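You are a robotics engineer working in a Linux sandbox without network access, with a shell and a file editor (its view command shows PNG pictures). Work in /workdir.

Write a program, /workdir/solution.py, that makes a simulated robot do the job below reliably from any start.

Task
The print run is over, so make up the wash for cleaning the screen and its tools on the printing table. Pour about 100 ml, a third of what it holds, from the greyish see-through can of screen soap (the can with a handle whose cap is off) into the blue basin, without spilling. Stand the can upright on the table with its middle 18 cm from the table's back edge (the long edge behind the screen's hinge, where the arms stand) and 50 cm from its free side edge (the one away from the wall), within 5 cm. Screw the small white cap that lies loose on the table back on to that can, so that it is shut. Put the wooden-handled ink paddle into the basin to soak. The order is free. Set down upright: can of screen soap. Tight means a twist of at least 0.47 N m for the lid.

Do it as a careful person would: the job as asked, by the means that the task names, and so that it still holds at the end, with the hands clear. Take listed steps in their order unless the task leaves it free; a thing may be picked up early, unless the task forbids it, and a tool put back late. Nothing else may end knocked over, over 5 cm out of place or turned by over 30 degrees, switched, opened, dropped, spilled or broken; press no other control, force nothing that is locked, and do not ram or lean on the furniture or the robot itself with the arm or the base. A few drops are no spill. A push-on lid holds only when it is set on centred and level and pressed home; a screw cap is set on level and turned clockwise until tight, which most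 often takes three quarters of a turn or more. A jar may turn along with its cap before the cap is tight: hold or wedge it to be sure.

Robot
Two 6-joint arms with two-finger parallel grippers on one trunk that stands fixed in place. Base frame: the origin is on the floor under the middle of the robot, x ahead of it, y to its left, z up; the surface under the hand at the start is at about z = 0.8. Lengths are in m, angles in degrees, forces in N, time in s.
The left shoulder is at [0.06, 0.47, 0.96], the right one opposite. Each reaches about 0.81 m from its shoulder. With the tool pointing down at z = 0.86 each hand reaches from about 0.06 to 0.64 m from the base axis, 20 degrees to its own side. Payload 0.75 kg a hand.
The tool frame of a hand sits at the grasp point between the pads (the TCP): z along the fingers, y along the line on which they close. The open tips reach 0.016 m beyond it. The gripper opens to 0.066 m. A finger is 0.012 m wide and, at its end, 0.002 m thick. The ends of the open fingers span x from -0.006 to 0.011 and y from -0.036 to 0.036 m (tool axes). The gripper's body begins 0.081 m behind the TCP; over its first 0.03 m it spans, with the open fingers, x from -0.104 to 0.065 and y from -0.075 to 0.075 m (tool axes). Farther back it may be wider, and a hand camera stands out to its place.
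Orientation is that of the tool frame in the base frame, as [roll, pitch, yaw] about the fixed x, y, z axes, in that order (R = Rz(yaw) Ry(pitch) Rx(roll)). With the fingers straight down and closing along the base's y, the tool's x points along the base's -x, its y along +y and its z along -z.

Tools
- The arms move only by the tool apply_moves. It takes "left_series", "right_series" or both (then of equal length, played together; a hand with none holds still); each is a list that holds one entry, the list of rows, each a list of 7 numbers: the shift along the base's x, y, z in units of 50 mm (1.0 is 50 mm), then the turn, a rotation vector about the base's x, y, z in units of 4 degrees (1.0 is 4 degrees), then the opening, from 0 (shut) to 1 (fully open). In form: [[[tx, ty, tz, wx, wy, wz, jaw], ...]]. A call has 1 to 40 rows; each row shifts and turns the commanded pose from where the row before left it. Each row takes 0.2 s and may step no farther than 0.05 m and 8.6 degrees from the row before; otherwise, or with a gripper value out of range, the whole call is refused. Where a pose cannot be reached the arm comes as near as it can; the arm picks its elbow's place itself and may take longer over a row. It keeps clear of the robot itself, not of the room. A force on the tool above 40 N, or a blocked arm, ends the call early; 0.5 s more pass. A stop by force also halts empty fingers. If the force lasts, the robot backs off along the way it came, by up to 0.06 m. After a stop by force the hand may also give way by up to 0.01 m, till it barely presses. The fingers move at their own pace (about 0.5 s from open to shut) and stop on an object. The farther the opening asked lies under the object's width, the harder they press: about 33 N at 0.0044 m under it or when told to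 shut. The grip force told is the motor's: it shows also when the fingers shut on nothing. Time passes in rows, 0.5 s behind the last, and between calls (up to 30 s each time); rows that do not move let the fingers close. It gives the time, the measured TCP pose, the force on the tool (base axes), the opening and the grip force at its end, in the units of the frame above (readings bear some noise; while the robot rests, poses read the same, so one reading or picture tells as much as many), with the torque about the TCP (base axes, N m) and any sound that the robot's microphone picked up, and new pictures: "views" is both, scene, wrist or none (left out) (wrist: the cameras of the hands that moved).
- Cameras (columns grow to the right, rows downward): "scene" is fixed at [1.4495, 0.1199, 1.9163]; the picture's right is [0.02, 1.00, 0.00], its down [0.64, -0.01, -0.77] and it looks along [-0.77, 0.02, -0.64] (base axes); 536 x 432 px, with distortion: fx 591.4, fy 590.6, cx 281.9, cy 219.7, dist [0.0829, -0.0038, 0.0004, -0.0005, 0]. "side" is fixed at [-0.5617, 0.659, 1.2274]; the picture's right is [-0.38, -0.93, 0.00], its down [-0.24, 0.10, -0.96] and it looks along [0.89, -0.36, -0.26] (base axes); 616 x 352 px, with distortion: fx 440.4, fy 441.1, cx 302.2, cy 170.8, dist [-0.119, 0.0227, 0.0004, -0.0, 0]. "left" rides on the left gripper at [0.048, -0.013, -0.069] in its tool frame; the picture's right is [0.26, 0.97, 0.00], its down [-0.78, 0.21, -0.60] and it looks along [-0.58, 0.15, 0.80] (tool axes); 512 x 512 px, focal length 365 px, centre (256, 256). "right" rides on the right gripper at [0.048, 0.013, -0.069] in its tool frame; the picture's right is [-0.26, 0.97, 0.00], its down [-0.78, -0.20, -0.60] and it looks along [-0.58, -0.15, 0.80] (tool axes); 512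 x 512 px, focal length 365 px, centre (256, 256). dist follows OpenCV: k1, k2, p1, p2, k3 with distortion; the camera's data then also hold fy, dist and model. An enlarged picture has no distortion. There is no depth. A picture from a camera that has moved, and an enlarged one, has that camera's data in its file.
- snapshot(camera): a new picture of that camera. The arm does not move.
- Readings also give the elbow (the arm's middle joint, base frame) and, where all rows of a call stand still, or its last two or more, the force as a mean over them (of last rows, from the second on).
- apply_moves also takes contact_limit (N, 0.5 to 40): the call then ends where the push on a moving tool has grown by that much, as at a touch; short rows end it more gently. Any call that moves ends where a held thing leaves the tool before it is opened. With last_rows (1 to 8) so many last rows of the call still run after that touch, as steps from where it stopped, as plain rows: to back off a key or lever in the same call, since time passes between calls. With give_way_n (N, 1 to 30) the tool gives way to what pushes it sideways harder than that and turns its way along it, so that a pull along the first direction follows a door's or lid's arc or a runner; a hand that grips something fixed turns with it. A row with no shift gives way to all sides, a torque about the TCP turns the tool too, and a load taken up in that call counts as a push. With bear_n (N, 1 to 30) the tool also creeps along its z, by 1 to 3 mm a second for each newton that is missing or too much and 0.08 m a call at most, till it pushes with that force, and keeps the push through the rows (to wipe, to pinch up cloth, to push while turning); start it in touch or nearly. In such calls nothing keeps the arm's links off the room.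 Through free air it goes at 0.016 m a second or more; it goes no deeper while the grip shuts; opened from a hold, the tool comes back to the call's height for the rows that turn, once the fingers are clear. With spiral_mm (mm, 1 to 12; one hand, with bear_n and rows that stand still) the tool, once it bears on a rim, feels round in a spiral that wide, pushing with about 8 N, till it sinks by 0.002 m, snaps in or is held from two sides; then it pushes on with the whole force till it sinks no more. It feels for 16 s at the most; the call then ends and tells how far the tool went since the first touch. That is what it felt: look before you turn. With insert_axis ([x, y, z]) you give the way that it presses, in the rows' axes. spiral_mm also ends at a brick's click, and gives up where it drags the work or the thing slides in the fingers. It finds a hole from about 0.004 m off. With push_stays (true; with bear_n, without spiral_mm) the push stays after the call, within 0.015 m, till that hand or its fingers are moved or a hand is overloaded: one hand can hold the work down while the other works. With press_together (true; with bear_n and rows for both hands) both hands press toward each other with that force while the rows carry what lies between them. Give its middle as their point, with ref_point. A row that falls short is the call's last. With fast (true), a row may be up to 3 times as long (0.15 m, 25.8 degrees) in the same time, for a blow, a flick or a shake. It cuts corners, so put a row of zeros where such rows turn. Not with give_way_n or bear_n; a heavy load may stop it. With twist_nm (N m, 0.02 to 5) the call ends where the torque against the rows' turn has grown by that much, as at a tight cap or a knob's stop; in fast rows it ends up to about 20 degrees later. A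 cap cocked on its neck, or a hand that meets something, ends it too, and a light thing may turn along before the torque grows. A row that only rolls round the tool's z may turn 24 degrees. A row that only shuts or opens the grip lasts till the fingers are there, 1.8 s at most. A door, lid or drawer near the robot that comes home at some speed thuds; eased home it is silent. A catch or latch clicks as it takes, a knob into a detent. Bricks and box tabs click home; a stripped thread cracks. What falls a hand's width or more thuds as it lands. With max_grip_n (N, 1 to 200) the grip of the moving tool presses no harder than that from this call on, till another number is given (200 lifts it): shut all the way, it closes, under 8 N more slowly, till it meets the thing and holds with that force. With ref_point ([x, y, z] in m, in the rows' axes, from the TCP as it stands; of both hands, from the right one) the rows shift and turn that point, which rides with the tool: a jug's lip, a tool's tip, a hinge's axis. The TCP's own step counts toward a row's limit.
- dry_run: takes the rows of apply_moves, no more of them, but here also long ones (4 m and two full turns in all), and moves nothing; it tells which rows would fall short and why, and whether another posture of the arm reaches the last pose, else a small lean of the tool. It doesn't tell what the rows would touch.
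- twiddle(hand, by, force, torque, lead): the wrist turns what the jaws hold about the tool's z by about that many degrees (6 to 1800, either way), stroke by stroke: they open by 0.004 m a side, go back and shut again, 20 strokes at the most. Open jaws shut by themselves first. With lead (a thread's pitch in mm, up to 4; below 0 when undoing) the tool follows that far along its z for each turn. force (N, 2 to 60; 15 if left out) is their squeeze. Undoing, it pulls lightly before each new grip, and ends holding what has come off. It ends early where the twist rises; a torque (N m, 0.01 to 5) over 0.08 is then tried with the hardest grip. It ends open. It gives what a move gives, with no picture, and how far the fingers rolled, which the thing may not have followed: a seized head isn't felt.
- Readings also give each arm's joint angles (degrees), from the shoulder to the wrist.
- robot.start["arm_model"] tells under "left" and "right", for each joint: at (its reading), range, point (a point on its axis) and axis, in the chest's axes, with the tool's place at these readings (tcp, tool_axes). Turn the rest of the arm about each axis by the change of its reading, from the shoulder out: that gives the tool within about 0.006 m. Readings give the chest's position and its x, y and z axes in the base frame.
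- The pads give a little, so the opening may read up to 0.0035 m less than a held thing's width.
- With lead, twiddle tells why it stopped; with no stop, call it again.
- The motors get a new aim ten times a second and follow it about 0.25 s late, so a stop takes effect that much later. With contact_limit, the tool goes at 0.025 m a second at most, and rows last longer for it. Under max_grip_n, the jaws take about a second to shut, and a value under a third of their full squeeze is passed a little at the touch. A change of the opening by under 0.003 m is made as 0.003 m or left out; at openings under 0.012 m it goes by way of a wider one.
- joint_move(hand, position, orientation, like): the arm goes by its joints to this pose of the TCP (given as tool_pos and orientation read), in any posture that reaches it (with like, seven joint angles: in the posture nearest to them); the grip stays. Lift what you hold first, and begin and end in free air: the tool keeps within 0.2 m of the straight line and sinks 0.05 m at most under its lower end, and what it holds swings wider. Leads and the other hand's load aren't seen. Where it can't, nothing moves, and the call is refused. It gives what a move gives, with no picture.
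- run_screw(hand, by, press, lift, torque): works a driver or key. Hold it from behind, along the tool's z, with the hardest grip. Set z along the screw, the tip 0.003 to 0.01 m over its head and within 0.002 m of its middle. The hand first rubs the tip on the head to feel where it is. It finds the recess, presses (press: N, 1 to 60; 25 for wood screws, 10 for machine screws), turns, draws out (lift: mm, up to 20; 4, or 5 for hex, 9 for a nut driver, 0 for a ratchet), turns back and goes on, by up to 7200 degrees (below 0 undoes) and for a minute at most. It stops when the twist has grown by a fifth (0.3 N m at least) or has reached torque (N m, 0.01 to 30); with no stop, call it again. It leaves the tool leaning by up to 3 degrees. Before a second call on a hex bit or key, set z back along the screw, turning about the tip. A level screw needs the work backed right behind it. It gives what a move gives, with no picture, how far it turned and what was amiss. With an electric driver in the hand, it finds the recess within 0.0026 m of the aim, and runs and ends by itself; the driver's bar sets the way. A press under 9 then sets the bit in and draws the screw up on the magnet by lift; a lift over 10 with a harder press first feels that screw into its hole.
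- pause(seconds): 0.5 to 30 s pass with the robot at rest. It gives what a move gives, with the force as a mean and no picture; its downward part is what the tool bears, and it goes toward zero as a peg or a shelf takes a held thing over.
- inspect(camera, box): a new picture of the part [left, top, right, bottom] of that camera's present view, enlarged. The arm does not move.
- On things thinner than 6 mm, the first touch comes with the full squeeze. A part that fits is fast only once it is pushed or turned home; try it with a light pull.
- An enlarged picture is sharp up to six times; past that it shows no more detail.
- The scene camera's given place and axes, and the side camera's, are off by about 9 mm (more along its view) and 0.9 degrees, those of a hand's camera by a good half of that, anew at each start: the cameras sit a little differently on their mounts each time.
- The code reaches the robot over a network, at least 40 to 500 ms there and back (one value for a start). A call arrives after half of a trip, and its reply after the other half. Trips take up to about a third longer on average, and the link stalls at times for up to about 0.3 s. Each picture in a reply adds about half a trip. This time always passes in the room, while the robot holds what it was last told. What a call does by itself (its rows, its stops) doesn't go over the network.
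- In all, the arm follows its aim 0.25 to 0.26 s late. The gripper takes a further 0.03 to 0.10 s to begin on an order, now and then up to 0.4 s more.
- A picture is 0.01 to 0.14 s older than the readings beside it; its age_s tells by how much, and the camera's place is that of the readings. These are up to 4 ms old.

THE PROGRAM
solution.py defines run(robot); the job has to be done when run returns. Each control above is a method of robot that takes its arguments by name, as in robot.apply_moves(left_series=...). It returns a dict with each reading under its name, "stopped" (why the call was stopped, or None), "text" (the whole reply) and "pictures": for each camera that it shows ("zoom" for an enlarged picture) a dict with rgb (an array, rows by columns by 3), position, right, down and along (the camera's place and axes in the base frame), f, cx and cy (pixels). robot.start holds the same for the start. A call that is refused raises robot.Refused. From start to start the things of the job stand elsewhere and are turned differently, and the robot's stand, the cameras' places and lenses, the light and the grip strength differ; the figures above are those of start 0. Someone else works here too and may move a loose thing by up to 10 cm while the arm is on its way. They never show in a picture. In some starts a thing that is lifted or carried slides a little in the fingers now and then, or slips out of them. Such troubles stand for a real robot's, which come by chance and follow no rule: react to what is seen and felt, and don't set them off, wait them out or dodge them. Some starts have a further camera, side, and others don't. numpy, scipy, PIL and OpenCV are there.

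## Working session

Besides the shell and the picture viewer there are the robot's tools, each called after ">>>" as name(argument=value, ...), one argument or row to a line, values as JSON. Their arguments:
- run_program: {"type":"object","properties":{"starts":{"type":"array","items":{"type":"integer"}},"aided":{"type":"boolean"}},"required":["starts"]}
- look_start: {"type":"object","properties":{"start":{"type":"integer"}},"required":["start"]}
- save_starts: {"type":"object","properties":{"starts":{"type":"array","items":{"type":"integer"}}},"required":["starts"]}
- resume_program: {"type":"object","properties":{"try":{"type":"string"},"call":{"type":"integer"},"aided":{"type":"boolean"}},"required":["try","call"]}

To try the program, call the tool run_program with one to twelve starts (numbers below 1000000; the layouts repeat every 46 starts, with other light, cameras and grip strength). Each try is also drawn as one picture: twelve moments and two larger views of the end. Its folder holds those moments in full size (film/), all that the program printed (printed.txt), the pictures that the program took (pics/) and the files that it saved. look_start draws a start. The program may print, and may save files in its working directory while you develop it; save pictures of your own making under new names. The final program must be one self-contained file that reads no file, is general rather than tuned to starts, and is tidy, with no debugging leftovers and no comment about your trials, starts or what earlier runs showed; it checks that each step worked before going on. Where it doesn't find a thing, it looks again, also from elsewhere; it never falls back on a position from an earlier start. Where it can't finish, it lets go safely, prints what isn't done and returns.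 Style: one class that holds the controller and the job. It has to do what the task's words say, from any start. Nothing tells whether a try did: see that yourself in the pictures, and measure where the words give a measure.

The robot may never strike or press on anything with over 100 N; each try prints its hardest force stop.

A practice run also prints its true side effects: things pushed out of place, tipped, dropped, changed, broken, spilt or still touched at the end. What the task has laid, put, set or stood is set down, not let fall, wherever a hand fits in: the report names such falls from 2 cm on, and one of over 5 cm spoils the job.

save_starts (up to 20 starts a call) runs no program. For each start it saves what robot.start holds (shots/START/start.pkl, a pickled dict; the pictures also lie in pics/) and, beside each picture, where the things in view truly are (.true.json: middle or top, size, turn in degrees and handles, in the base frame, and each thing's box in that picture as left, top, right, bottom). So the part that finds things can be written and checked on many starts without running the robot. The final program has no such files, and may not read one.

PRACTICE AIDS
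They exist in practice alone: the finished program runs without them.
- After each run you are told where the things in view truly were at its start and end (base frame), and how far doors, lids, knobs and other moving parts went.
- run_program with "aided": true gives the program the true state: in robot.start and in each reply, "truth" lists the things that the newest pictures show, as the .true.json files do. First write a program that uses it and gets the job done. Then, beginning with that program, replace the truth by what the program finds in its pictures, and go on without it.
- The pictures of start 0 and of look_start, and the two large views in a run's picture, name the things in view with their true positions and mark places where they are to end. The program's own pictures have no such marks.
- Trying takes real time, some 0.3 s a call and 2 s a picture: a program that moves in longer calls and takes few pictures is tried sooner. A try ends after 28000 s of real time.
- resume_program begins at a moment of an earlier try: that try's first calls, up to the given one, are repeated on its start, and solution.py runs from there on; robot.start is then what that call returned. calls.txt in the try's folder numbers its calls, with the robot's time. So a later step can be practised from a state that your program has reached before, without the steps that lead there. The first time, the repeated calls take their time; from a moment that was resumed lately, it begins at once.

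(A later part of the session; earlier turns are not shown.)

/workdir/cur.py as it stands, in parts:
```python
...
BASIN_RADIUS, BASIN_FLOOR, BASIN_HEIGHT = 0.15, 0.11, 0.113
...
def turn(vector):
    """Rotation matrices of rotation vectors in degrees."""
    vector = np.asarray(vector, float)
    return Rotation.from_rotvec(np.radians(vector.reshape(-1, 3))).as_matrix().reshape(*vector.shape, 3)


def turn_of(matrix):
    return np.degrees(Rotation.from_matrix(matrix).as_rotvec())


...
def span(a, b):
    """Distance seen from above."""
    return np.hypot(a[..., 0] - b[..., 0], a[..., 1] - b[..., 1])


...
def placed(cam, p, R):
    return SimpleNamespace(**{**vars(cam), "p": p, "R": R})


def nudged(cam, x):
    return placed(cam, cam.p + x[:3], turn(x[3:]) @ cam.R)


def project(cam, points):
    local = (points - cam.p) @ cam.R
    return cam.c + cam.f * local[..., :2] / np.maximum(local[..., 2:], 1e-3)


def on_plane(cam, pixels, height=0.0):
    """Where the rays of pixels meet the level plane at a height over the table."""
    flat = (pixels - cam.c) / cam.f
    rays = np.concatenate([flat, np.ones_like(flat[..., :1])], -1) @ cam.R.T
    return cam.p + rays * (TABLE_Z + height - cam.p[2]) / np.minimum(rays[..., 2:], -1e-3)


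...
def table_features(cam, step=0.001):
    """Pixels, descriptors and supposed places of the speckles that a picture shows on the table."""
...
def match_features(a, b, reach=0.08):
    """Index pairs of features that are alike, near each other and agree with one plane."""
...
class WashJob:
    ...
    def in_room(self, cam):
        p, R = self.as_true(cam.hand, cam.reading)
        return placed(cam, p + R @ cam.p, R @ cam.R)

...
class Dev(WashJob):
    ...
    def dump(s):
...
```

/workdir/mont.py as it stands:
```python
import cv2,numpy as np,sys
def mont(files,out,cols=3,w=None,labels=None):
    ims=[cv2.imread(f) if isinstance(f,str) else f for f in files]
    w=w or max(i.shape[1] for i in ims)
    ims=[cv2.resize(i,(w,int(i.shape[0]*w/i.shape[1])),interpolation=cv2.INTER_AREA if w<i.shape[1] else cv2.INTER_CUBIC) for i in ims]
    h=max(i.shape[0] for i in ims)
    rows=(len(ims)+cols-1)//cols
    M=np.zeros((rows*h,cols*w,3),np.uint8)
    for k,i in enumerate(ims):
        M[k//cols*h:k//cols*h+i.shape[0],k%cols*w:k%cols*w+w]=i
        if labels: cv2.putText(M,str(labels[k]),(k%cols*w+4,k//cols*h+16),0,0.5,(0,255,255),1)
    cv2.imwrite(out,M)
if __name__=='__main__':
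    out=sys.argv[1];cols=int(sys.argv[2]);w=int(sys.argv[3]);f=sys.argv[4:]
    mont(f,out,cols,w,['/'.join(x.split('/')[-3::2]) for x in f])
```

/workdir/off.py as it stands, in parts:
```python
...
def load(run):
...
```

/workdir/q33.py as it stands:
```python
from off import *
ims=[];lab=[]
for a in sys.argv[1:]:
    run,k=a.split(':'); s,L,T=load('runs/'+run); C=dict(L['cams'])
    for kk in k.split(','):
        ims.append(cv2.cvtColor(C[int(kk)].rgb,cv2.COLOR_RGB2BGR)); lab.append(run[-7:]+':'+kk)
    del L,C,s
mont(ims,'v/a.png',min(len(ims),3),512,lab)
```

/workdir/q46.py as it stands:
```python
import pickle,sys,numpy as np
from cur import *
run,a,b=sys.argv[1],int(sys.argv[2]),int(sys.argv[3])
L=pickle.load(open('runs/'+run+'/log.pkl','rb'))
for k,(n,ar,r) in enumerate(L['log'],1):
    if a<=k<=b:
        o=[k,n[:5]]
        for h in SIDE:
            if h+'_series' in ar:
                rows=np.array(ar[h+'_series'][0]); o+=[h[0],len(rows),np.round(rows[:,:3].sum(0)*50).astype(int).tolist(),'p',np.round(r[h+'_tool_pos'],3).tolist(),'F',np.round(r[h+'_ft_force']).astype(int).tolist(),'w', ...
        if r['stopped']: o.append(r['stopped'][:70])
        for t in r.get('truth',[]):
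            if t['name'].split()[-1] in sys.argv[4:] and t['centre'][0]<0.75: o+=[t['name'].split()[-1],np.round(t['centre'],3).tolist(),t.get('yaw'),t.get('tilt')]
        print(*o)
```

View /workdir/v/a.png

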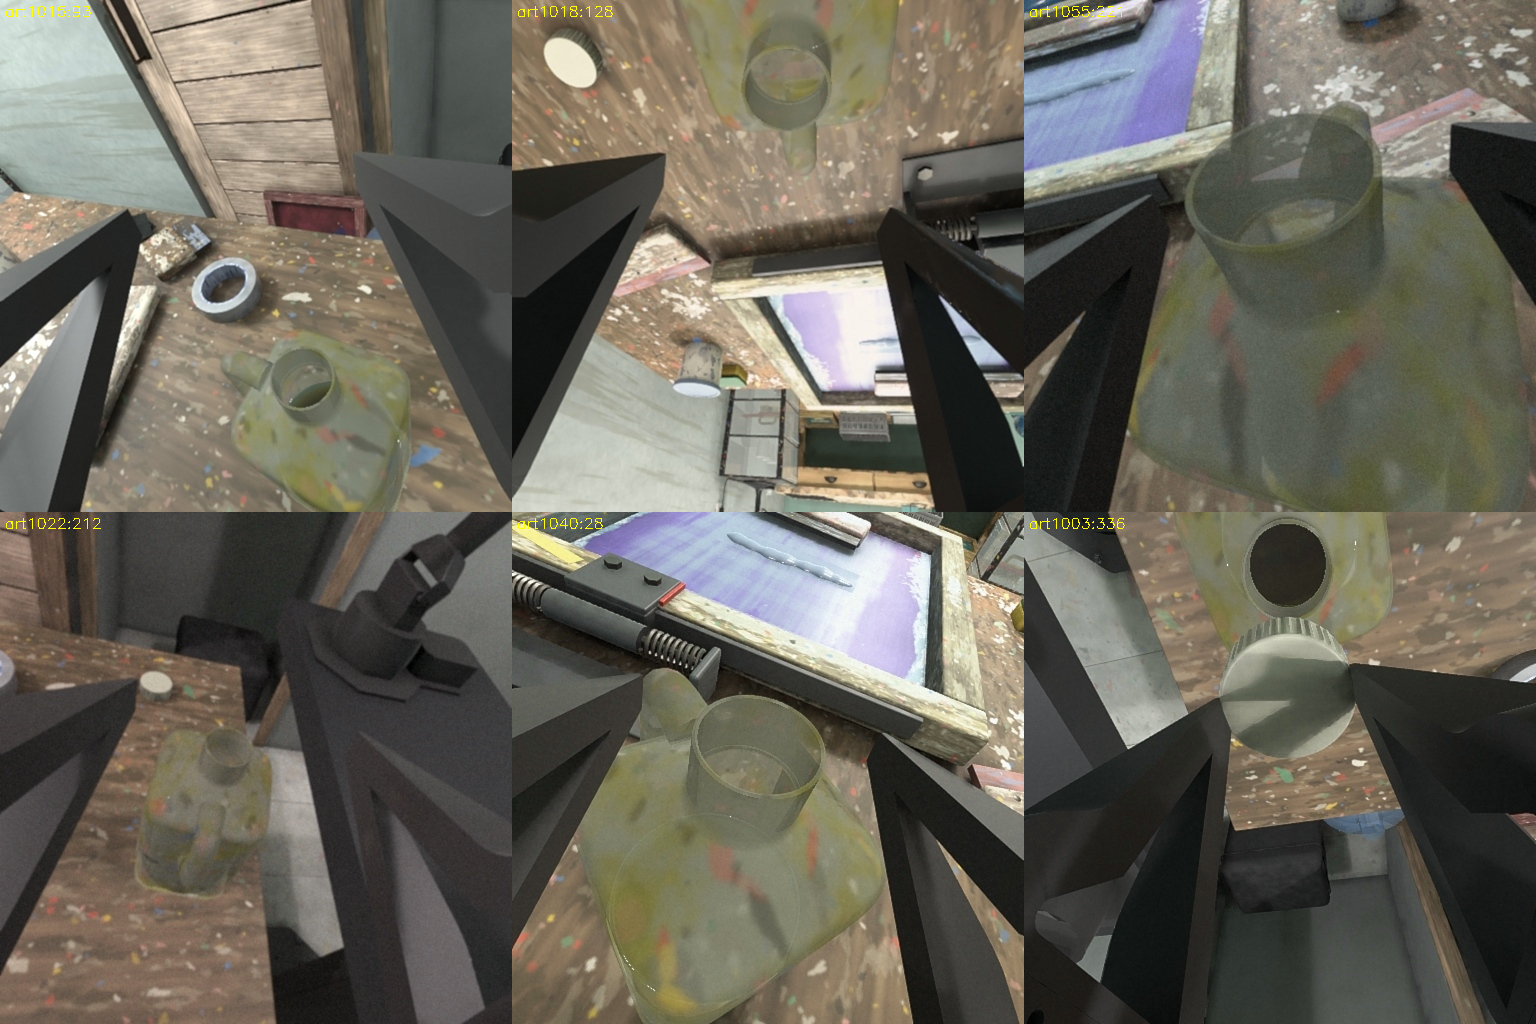

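```bash
cd /workdir && awk -F'[][ ]' '($2>=237 && $2<=293)' runs/041_start194773/notes.txt | cut -c1-170; python3 q46.py 041_start194773 238 258 | cut -c1-200; grep look runs/041_start201076/notes.txt | head -3
```

```text
[237 372] PINCH paddle True left p [ 0.4015 -0.0475  0.8211] lag [-3.4  7.3 -6. ] [ 0.3  1.4 -0.4] F [-11.6, 17.1, 1.7] T [-0.27, -0.26, 0.1] w 0.0187 33.1 q [-53  47  68
[242 386] look right 509 [2.1 0.5 2.4] [1.8 0.2 1. ]
[242 386] basin [0.428 0.277 0.8  ] 0.7266 {}
[244 390] look left 25 [-18.4 -39.4   6. ] [-0.   2.6  5.1]
[252 401] letgo left p [0.4454 0.2924 0.83  ] lag [-3.8  6.9  4.5] [ 0.2 -0.6 -0.3] F [-5.6, 3.9, 9.0] T [0.53, 0.01, 0.15] w 0.0129 33.0 q [-28  18 123  59  23 -90]
[257 410] look left 43 [ 7.8 -6.  26.7] [-2.6  5.2  4.5]
[257 410] sight paddle namespace(place=array([0.4328, 0.3142, 0.8   ]), yaw=np.int64(197)) 0.7827 2
[257 410] SUNK True
[257 410] STEP cap_can
[257 410] CHECKPOINT cap_can 257
[257 410] MOVE None
[260 416] look right 569 [-1.9 -0.4 -1.2] [2.9 2.7 1.5]
[260 416] sight cap namespace(place=array([ 0.4693, -0.1088,  0.8   ]), yaw=0) 0.8945 2
[262 419] look right 413 [-1.3 -1.2 -0.8] [2.7 2.7 0.9]
[262 419] sight cap namespace(place=array([ 0.4693, -0.1088,  0.8   ]), yaw=0) 0.8934 2
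[265 422] look right 211 [-1.4 -1.4 -1.2] [2.6 2.7 0.4]
[265 422] tint 0.147
[265 422] tint 0.1215
[267 424] PINCH cap True right p [ 0.4682 -0.1108  0.8192] lag [-2.2 -3.3  6.1] [-1.2 -0.8  0.2] F [6.8, 6.0, 9.4] T [-0.15, 0.51, -0.06] w 0.0367 33.5 q [ 43  47  62  -4
[271 432] look right 34 [-3.1  1.1 -0.8] [ 3.   0.7 -0.8]
[274 435] letgo right p [ 0.4364 -0.3816  0.8202] lag [-6.  -3.   5.7] [-1.4  0.6  0.4] F [-7.1, -0.3, 3.3] T [-0.17, 0.38, 0.02] w 0.0367 32.5 q [ 14  21 110  -4  49 149
[277 440] look right 184 [-3.3  3.6 -1.2] [3.9 1.1 0.5]
[277 440] sight cap namespace(place=array([ 0.4384, -0.38  ,  0.8   ]), yaw=0) 0.9189 2
[277 440] MOVE ('left', np.int64(0), np.int64(5), array([ 0.398, -0.166,  0.8  ]), np.int64(-45))
[280 451] look left 175 [ 7.1 14.4 -5.7] [-5.2  1.4  3.1]
[280 451] top [0.5559 0.0761 0.9599] 0.51 yaw 310 9 {}
[282 453] look left 104 [ 8.4 16.2 -5.1] [-5.4  1.5  3.4]
[282 453] top [0.5562 0.0781 0.9609] 0.65 yaw 310 9 {}
[285 456] look left 31 [ 7.8 17.2 -4.6] [-5.6  1.1  3.4]
[285 456] top [0.5564 0.0784 0.9595] 0.82 yaw 310 9 {}
[287 459] TAKE True left p [0.5557 0.0785 0.9501] lag [-4.4  2.9 -2.8] [0.4 1.  0.8] F [-4.9, 5.3, 5.0] T [-0.17, 0.16, -0.08] w 0.0293 32.6 q [-54  40  80  97  50  68]
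[289 463]   ! apply_moves stopped in row 4 (left hand): the held thing left the tool; the commanded pose is now the measured one ['stopped in row 4 (left hand): the held 
[290 463] look left 0 [ 7.8 17.2 -4.6] [-5.6  1.1  3.4]
[292 466] letgo left p [0.5599 0.0712 1.0862] lag [  2.9  -5.6 -20. ] [ 1.5  1.1 -0.2] F [0.1, 1.4, -9.1] T [-0.05, -0.12, -0.4] w 0.0 24.3 q [-54  33  64  74  52 104]
[293 468] LOOKROUND
238 apply l 7 [0, 0, 90] p [0.396, -0.051, 0.884] F [-1, 2, -9] w 0.0187 q [53, 43, 62, 15, 52, -42]
239 apply l 3 [0, 0, 25] p [0.397, -0.052, 0.908] F [-1, 1, -9] w 0.0187 q [53, 42, 59, 14, 56, -40]
240 apply l 27 [40, 343, 89] p [0.439, 0.283, 1.02] F [12, -10, 1] w 0.0187 q [38, -2, 106, -31, 56, 61]
241 apply r 18 [57, 488, 12] p [0.326, 0.033, 1.132] F [-13, -18, -11] w 0.0659 q [54, 20, 60, 28, 65, 69]
242 snaps
243 apply r 15 [-58, -489, -13] p [0.271, -0.452, 1.122] F [12, 3, 8] w 0.0659 q [6, -26, 104, -1, 103, 6]
244 snaps
245 apply l 5 [26, 43, 5] p [0.463, 0.33, 1.02] F [-1, 0, -7] w 0.0187 q [28, -2, 106, -24, 53, 49]
246 apply l 9 [1, -2, -105] p [0.466, 0.328, 0.933] F [1, -1, 9] w 0.0187 q [28, 4, 118, -36, 35, 65]
247 apply l 3 [-2, -1, -18] p [0.463, 0.328, 0.916] F [2, -1, 7] w 0.0187 q [28, 6, 119, -36, 34, 65]
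248 apply l 6 [0, 0, -66] p [0.468, 0.321, 0.864] F [2, -2, 19] w 0.016 q [29, 13, 122, -51, 25, 81]
249 apply l 3 [-5, 6, -13] p [0.468, 0.321, 0.861] F [-2, -3, 27] w 0.0156 q [29, 13, 122, -51, 25, 81]
250 apply l 2 [-4, 6, -11] p [0.453, 0.334, 0.827] F [-2, -1, 6] w 0.0129 q [28, 17, 123, -49, 26, 81]
251 apply l 2 [10, -7, -2] p [0.464, 0.332, 0.824] F [0, -1, 9] w 0.0129 q [28, 18, 123, -59, 23, 91]
252 apply l 2 [0, -4, 1] p [0.464, 0.332, 0.824] F [-6, 4, 9] w 0.0129 q [28, 18, 123, -59, 23, 90]
253 apply l 4 [0, 0, 0] p [0.464, 0.328, 0.825] F [-4, 3, 8] w 0.0449 q [28, 18, 123, -59, 23, 90]
254 apply l 12 [0, 0, 150] p [0.461, 0.33, 0.956] F [0, 0, -10] w 0.0659 q [28, 2, 113, -28, 44, 54]
255 apply l 3 [0, 0, 19] p [0.462, 0.329, 0.975] F [0, -1, -9] w 0.0659 q [28, 1, 111, -26, 47, 52]
256 apply l 10 [-45, 26, 56] p [0.417, 0.353, 1.043] F [-12, 1, -5] w 0.0659 q [10, 6, 88, 15, 91, 20]
257 snaps
258 apply l 6 [-160, 105, 48] p [0.262, 0.457, 1.094] F [10, -2, 6] w 0.0659 q [6, -33, 113, -2, 94, 1]
[22 41] look left 934 [ 3.6  2.7 -8.5] [6.6 0.8 4.4]
[24 52] look left 0 [ 3.6  2.7 -8.5] [6.6 0.8 4.4]
[28 63] look left 285 [ 5.2 15.5  3.7] [ 7.  -2.4  6.6]
```

```bash
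cd /workdir && cat > q57.py <<'E'
import glob,re,numpy as np,sys
rows=[]
for f in sorted(glob.glob('runs/03[1-5]_*/notes.txt')+glob.glob('runs/04[1-9]_*/notes.txt')):
    prev={}
    for m in re.finditer(r'\[(\d+) \d+\] look (\w+) (\d+) \[(.*?)\] \[(.*?)\]',open(f).read()):
        k,h,n=int(m[1]),m[2],int(m[3]); e=np.array(m[4].split(),float); r=np.array(m[5].split(),float)
        if n: rows.append((f[5:-10],k,h,n,e,np.linalg.norm(e-prev.get(h,e)),r))
        prev[h]=e
n=np.array([r[3] for r in rows]); size=np.array([np.linalg.norm(r[4]) for r in rows]); jump=np.array([r[5] for r in rows])
for a,b in((20,30),(30,45),(45,70),(70,120),(120,300),(300,9999)):
    s=(n>=a)&(n<b); print(a,b,s.sum(),'size',np.round(np.percentile(size[s],[50,90,99,100])),'jump',np.round(np.percentile(jump[s],[50,90,99,100])))
for i in np.argsort(-size)[:22]: print(*rows[i][:5],round(rows[i][5]),rows[i][6])
E
python3 q57.py; python3 q33.py 041_start194773:244,257 041_start201076:24,48 041_start144349:263; cat off.py | head -30
```

```text
20 30 63 size [ 9. 20. 36. 44.] jump [ 3. 11. 45. 49.]
30 45 89 size [ 5. 21. 29. 34.] jump [ 2.  9. 30. 47.]
45 70 170 size [ 5. 12. 21. 24.] jump [ 2.  7. 12. 14.]
70 120 379 size [ 4. 13. 24. 29.] jump [ 1.  5. 12. 38.]
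120 300 1333 size [ 5. 14. 23. 30.] jump [ 1.  8. 23. 38.]
300 9999 2574 size [ 5. 15. 23. 28.] jump [ 2. 10. 24. 37.]
041_start194773 244 left 25 [-18.4 -39.4   6. ] 49 [-0.   2.6  5.1]
041_start201076 182 left 36 [24.5 19.  13.9] 24 [2.3 0.4 2.1]
034_start1040 254 right 24 [-25.1   9.7 -15.2] 3 [-5.5 -2.9  3.6]
034_start1040 341 right 280 [-24.8   7.2 -16. ] 3 [-5.2 -0.4  6.2]
033_start1022 210 left 28 [-27.2   2.9 -10.8] 43 [ 4.6  0.3 -2.4]
041_start163258 329 right 261 [-24.4  13.4  -8.6] 3 [-4.  -2.8  7.2]
041_start163258 27 right 87 [-16.7  23.2   5.5] 3 [-3.8 -4.   6.3]
034_start1040 339 right 388 [-22.    5.9 -17.1] 6 [-5.6 -0.7  5.3]
041_start194773 257 left 43 [ 7.8 -6.  26.7] 47 [-2.6  5.2  4.5]
034_start1040 249 right 140 [-22.1   9.5 -14.7] 5 [-5.3 -3.   3.1]
032_start1016 30 right 77 [-14.9  22.6   6. ] 2 [-3.6 -4.4  6.5]
041_start163258 326 right 348 [-22.6  12.4 -10.2] 6 [-4.5 -3.3  6.5]
032_start1016 293 right 340 [-23.1  12.2  -9.1] 3 [-3.8 -2.6  7.3]
034_start1040 39 left 38 [21.9 13.2  9.8] 10 [ 0.7 -1.   3.2]
031_start1003 233 right 38 [ 11.  -22.5 -10.8] 3 [ 5.4  5.3 -3.8]
041_start163258 25 right 369 [-15.2  21.3   6.6] 4 [-4.1 -4.5  5.6]
032_start1016 55 right 96 [-7.1 25.3  6.1] 3 [-3.9 -2.7  7.3]
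031_start1008 278 right 438 [-20.9  12.5 -10.9] 3 [-4.6 -0.9  6.6]
033_start1025 75 left 295 [19.  15.4 10.1] 2 [-4.6  7.1  5.1]
034_start1040 28 left 39 [20.9 16.   0.7] 13 [0.1 4.3 4.3]
033_start1025 55 left 322 [18.4 15.7 10.4] 2 [-4.8  7.   5.1]
031_start1007 218 right 21 [22.8 -1.8 13. ] 2 [ 2.   2.4 -3. ]
import pickle,sys,numpy as np,time,glob
from cur import *
from mont import mont
def load(run):
    L=pickle.load(open(run+'/log.pkl','rb'))
    s=WashJob.__new__(WashJob); s.table_colour={}; s.scores={}; vars(s).update(L['vars'])
    T={}
    for k,c in L['cams']:
        if hasattr(c,'png'):
            c.rgb=cv2.imdecode(c.png,1); own=WashJob.masked(placed(c,*s.mount[c.hand])); c.clear=own.clear
    for r in [L['start']]+[r for n,a,r in L['log'][:21]]:
        for x in r.get('truth',[]): T.setdefault(x['name'].split()[-1],x)
    return s,L,T
```

View /workdir/v/a.png

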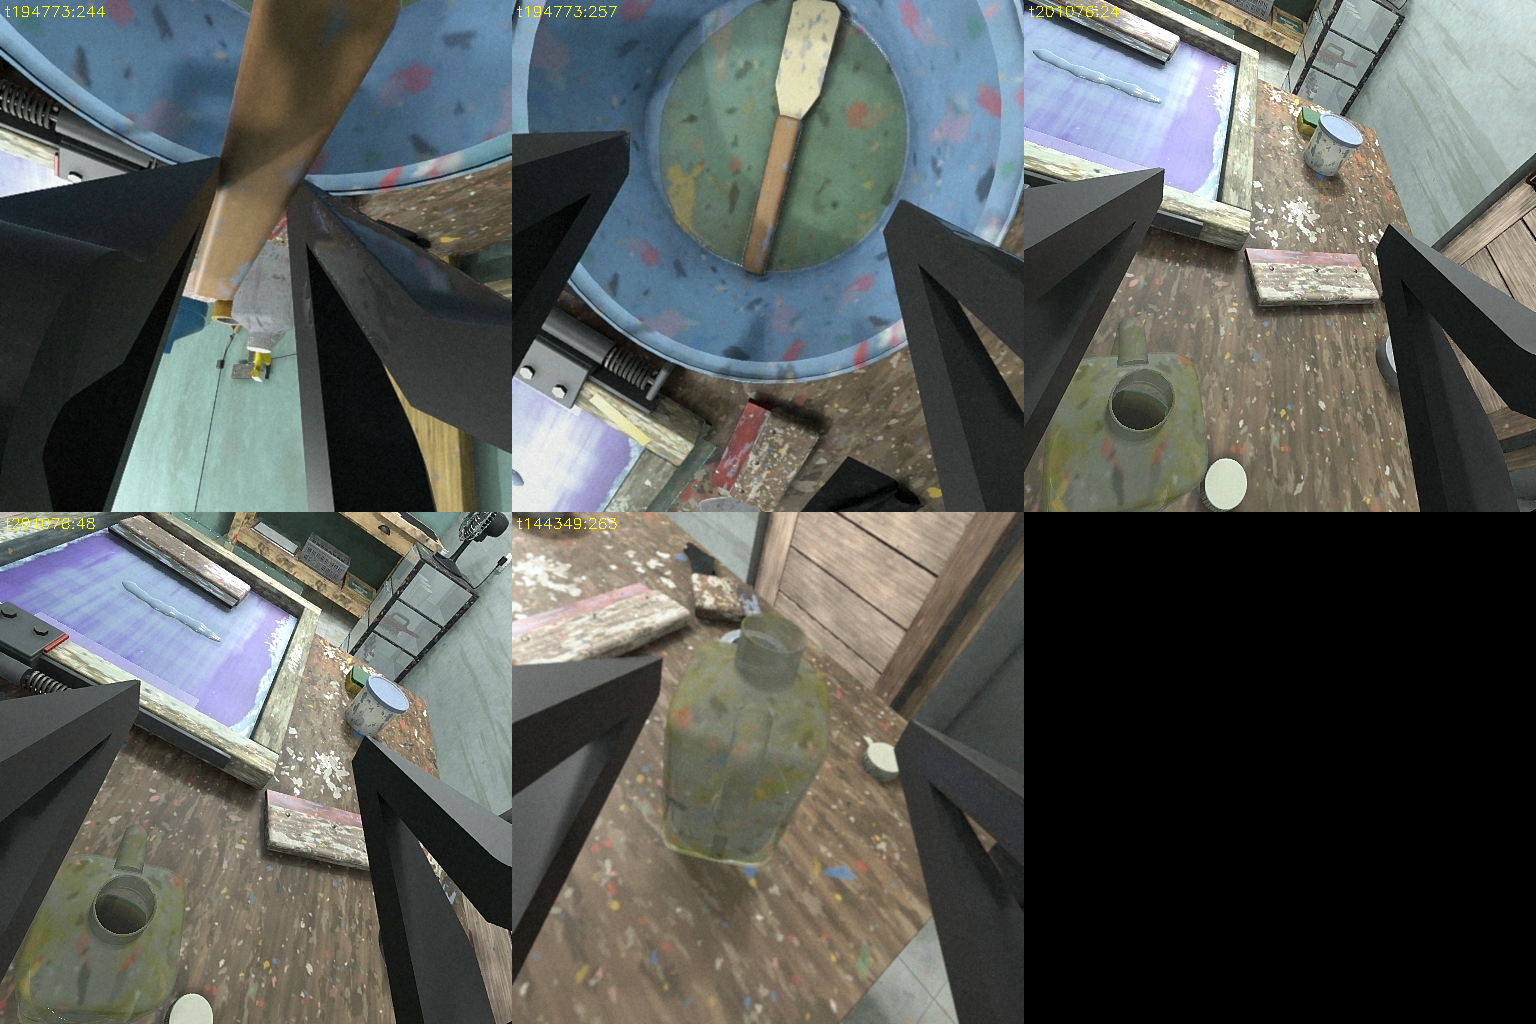

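```bash
cd /workdir && nproc && free -g | head -2 && cat > q58.py <<'E'
from off import *
import re
from multiprocessing import Pool
def one(run):
    s,L,T=load('runs/'+run); txt=open('runs/'+run+'/notes.txt').read(); out=[]
    N={int(m[1]):(m[2],int(m[3]),np.array(m[4].split(),float)/1e3,turn(np.array(m[5].split(),float))) for m in re.finditer(r'\[(\d+) \d+\] look (\w+) (\d+) \[(.*?)\] \[(.*?)\]',txt)}
    s.error=dict(pickle.load(open('runs/'+run+'/ck_pour.pkl','rb'))['error']); basin=pickle.load(open('runs/'+run+'/ck_pour.pkl','rb'))['basin']
    for k,c in L['cams']:
        if k not in N: continue
        h,n,e,R=N[k]
        if n<70 and k>23:
            cam=s.in_room(placed(c,*s.mount[h])); f=table_features(cam); i,j=match_features(f,s.map)
            out.append(dict(run=run,k=k,h=h,n=n,nf=len(f.words),cam=SimpleNamespace(p=cam.p,R=cam.R,f=cam.f,c=cam.c),px=f.pixels[i],pl=s.map.places[j],basin=basin,prior=s.error[h],mount=s.mount[h],reading=c.reading,
              nxt=[(kk,N[kk],dict(L['cams'])[kk].reading) for kk in sorted(N) if kk>k and N[kk][0]==h and N[kk][1]>=70][:1]))
        s.error[h]=e,R
    return out
if __name__=='__main__':
    runs=[r[5:] for r in sorted(glob.glob('runs/03[3-5]_*')+glob.glob('runs/041_*'))]
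    with Pool(3) as P: res=sum(P.map(one,runs,1),[])
    pickle.dump(res,open('weak.pkl','wb')); print(len(res))
E
time python3 q58.py
```

```text
2
               total        used        free      shared  buff/cache   available
Mem:               3           0           2           0           0           3
329
real	1m22.157s
user	2m23.967s
sys	0m13.966s
```

```bash
cd /workdir && cat > q59.py <<'E'
from off import *
res=pickle.load(open('weak.pkl','rb')); spread=np.array([0.008]*3+[2.5]*3)
def fit(r,keep):
    px,pl,cam=r['px'][keep],r['pl'][keep],r['cam']
    def misses(x): return np.r_[(project(nudged(cam,x),pl)-px).ravel(),x/spread]
    f=least_squares(misses,least_squares(misses,np.zeros(6),x_scale=spread).x,x_scale=spread,loss='soft_l1')
    c=nudged(cam,f.x); R=c.R@r['mount'][1].T; e=c.p-R@r['mount'][0]-r['reading'][0]
    cov=np.linalg.inv(f.jac.T@f.jac)
    return f,e,np.sqrt(np.trace(cov[:3,:3]))
few=0
for r in res:
    n=len(r['px'])
    if n<20: few+=1; continue
    on=span(on_plane(r['cam'],r['px'],BASIN_HEIGHT),r['basin'])<BASIN_RADIUS+0.01
    f,e,sig=fit(r,np.ones(n,bool)); nx=r['nxt'][0] if r['nxt'] else None
    near=nx and np.linalg.norm(nx[2][0]-r['reading'][0])<0.15 and np.linalg.norm(turn_of(nx[2][1]@r['reading'][1].T))<10
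    d=np.linalg.norm(e-nx[1][2])*1e3 if near else -1
    dev=np.abs(f.x/spread).max()
    if r['n']==0 or dev>2.2 or d>8 or on.mean()>.3: print(r['run'][-10:],r['k'],r['h'][0],'n',r['n'],n,'basin',on.sum(),'med %.2f dev %.1f sig %.1f'%(np.median(np.abs(f.fun)),dev,sig*1e3),np.round(e*1e3),'vs next %.0f'%d)
print(few,len(res))
E
python3 q59.py; python3 - <<'E'
import pickle
for r in pickle.load(open('/workdir/weak.pkl','rb')):
    if r['n']==0 and r['nf']>300: print(r['run'][-10:],r['k'],r['h'],r['nf'],len(r['px']),end='; ')
E
```

```text
_start1022 210 l n 28 27 basin 0 med 0.38 dev 3.4 sig 14.5 [-25.   4. -11.] vs next -1
_start1024 37 r n 0 23 basin 0 med 0.25 dev 0.8 sig 9.4 [ 2. 25. 11.] vs next 17
_start1025 261 l n 65 65 basin 47 med 0.12 dev 1.4 sig 4.5 [ 5. -5.  4.] vs next -1
_start1026 141 l n 20 20 basin 20 med 0.26 dev 0.7 sig 7.8 [-0. -2. -0.] vs next -1
_start1026 149 l n 24 23 basin 23 med 0.21 dev 0.5 sig 9.7 [-4. -6.  1.] vs next -1
_start1029 163 l n 68 65 basin 39 med 0.35 dev 0.4 sig 1.7 [ 4.  0. -0.] vs next -1
_start1030 112 l n 34 25 basin 0 med 0.39 dev 1.3 sig 4.5 [ 6.  1. -2.] vs next 9
_start1030 151 l n 0 21 basin 21 med 0.24 dev 0.8 sig 6.4 [ 2. -1.  1.] vs next -1
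_start1031 154 l n 33 33 basin 14 med 0.23 dev 0.8 sig 7.7 [-2.  2.  3.] vs next -1
_start1032 153 l n 22 22 basin 11 med 0.24 dev 2.0 sig 7.5 [6. 0. 1.] vs next -1
_start1033 227 l n 29 30 basin 17 med 0.22 dev 0.5 sig 4.5 [ 3. -0. -0.] vs next -1
_start1034 162 l n 59 55 basin 34 med 0.24 dev 1.6 sig 4.3 [-4.  4. -5.] vs next -1
_start1035 258 l n 54 58 basin 34 med 0.36 dev 0.9 sig 2.1 [-5.  3. -2.] vs next -1
_start1037 156 l n 33 35 basin 35 med 0.32 dev 0.6 sig 5.2 [ 2.  2. -1.] vs next -1
_start1040 39 l n 38 41 basin 0 med 0.22 dev 2.3 sig 5.8 [18.  9.  7.] vs next 9
_start1040 185 l n 31 24 basin 23 med 0.24 dev 1.3 sig 6.2 [-8. -4. -2.] vs next -1
_start1042 142 l n 42 34 basin 30 med 0.29 dev 0.6 sig 4.2 [-1. -2. -1.] vs next -1
_start1043 141 l n 24 21 basin 21 med 0.37 dev 0.7 sig 7.8 [ 4.  7. -4.] vs next -1
_start1043 149 l n 35 30 basin 16 med 0.30 dev 0.4 sig 4.9 [ 1.  2. -6.] vs next -1
_start1044 177 l n 42 41 basin 32 med 0.25 dev 1.7 sig 5.8 [-2.  4. -3.] vs next -1
_start1044 209 l n 0 20 basin 0 med 0.23 dev 0.2 sig 4.4 [ -1. -17.   9.] vs next -1
_start1046 110 l n 31 32 basin 31 med 0.25 dev 0.9 sig 4.5 [-3. -3. -1.] vs next -1
start20011 159 l n 28 28 basin 28 med 0.37 dev 2.7 sig 5.1 [-16.  -8.  -4.] vs next -1
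tart481516 118 l n 65 57 basin 32 med 0.18 dev 1.0 sig 2.9 [-6. -5. -2.] vs next -1
start58123 154 l n 31 29 basin 29 med 0.23 dev 0.6 sig 5.8 [-4.  2. -1.] vs next -1
start58123 236 r n 0 21 basin 4 med 0.45 dev 1.1 sig 4.3 [ 5.  5. -0.] vs next -1
start69540 170 l n 33 29 basin 29 med 0.49 dev 2.2 sig 4.7 [ -8. -17.   2.] vs next -1
tart777001 141 l n 55 50 basin 34 med 0.34 dev 0.4 sig 3.2 [ 1.  1. -3.] vs next -1
tart144349 194 l n 0 21 basin 20 med 0.34 dev 1.0 sig 6.0 [-5. -3. -2.] vs next -1
tart150652 155 l n 24 21 basin 21 med 0.32 dev 1.7 sig 7.7 [ 14. -12.   0.] vs next -1
tart163258 37 r n 21 23 basin 0 med 0.20 dev 2.1 sig 9.8 [ 1. 16. 11.] vs next 8
tart163258 149 l n 55 51 basin 17 med 0.21 dev 1.1 sig 5.8 [ 9.  0. -1.] vs next -1
tart163258 170 l n 29 27 basin 0 med 0.70 dev 3.6 sig 4.2 [ -3.  -8. -32.] vs next -1
tart163258 180 l n 32 31 basin 0 med 0.30 dev 1.6 sig 10.0 [-5.  3.  5.] vs next 11
tart169561 221 l n 29 30 basin 18 med 0.25 dev 0.4 sig 4.6 [3. 1. 1.] vs next -1
tart175864 148 l n 47 43 basin 21 med 0.32 dev 1.4 sig 5.5 [-6.  5.  9.] vs next -1
tart182167 117 l n 62 60 basin 21 med 0.18 dev 0.6 sig 4.5 [ 3.  2. -4.] vs next -1
tart188470 157 l n 29 33 basin 27 med 0.27 dev 0.7 sig 4.6 [ 1. -3.  0.] vs next -1
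tart194773 185 l n 23 23 basin 0 med 0.56 dev 1.6 sig 6.8 [18. 21. -7.] vs next 14
tart194773 257 l n 43 46 basin 3 med 0.56 dev 6.5 sig 6.4 [-0.  5. 47.] vs next -1
tart201076 182 l n 36 41 basin 38 med 0.37 dev 2.6 sig 5.8 [23. 13. 21.] vs next -1
tart207379 111 l n 28 27 basin 16 med 0.18 dev 0.9 sig 6.8 [-4.  3.  2.] vs next -1
tart207379 119 l n 27 28 basin 23 med 0.45 dev 0.8 sig 4.5 [-2.  6. -5.] vs next -1
116 329
_start1022 279 right 363 0; _start1027 302 right 498 0; _start1028 251 right 351 0; _start1029 334 right 398 0; _start1030 151 left 799 21; _start1030 282 right 512 0; _start1031 303 right 600 0; _start1032 329 right 303 0; _start1035 419 right 748 15; _start1036 411 right 415 0; _start1039 42 right 586 0; _start1039 371 right 485 0; _start1040 351 right 417 0; _start1041 358 right 387 19; _start1042 158 left 336 19; _start1042 319 right 507 0; _start1044 386 right 336 18; _start1045 363 right 506 0; _start1046 258 right 458 0; tart104729 153 left 327 17; tart104729 335 right 510 0; start20011 315 right 411 0; start31337 308 right 372 0; tart350987 120 left 311 0; start47002 30 right 371 0; start47002 331 right 380 0; start47002 373 right 327 0; start47002 463 right 488 0; tart481516 366 right 415 0; start58123 236 right 356 21; tart623452 119 left 471 16; start69540 133 left 398 0; start69540 339 right 413 0; tart777001 307 right 587 0; tart138046 292 right 470 0; tart144349 194 left 710 21; tart150652 351 right 380 0; tart156955 84 right 495 15; tart156955 231 left 990 19; tart156955 375 right 363 15; tart163258 339 right 415 17; tart169561 415 right 453 0; tart188470 285 right 571 0; tart194773 560 right 317 0; tart201076 24 left 1226 0; tart201076 48 left 1214 0; tart201076 326 right 542 17; tart207379 344 right 377 0; 
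```

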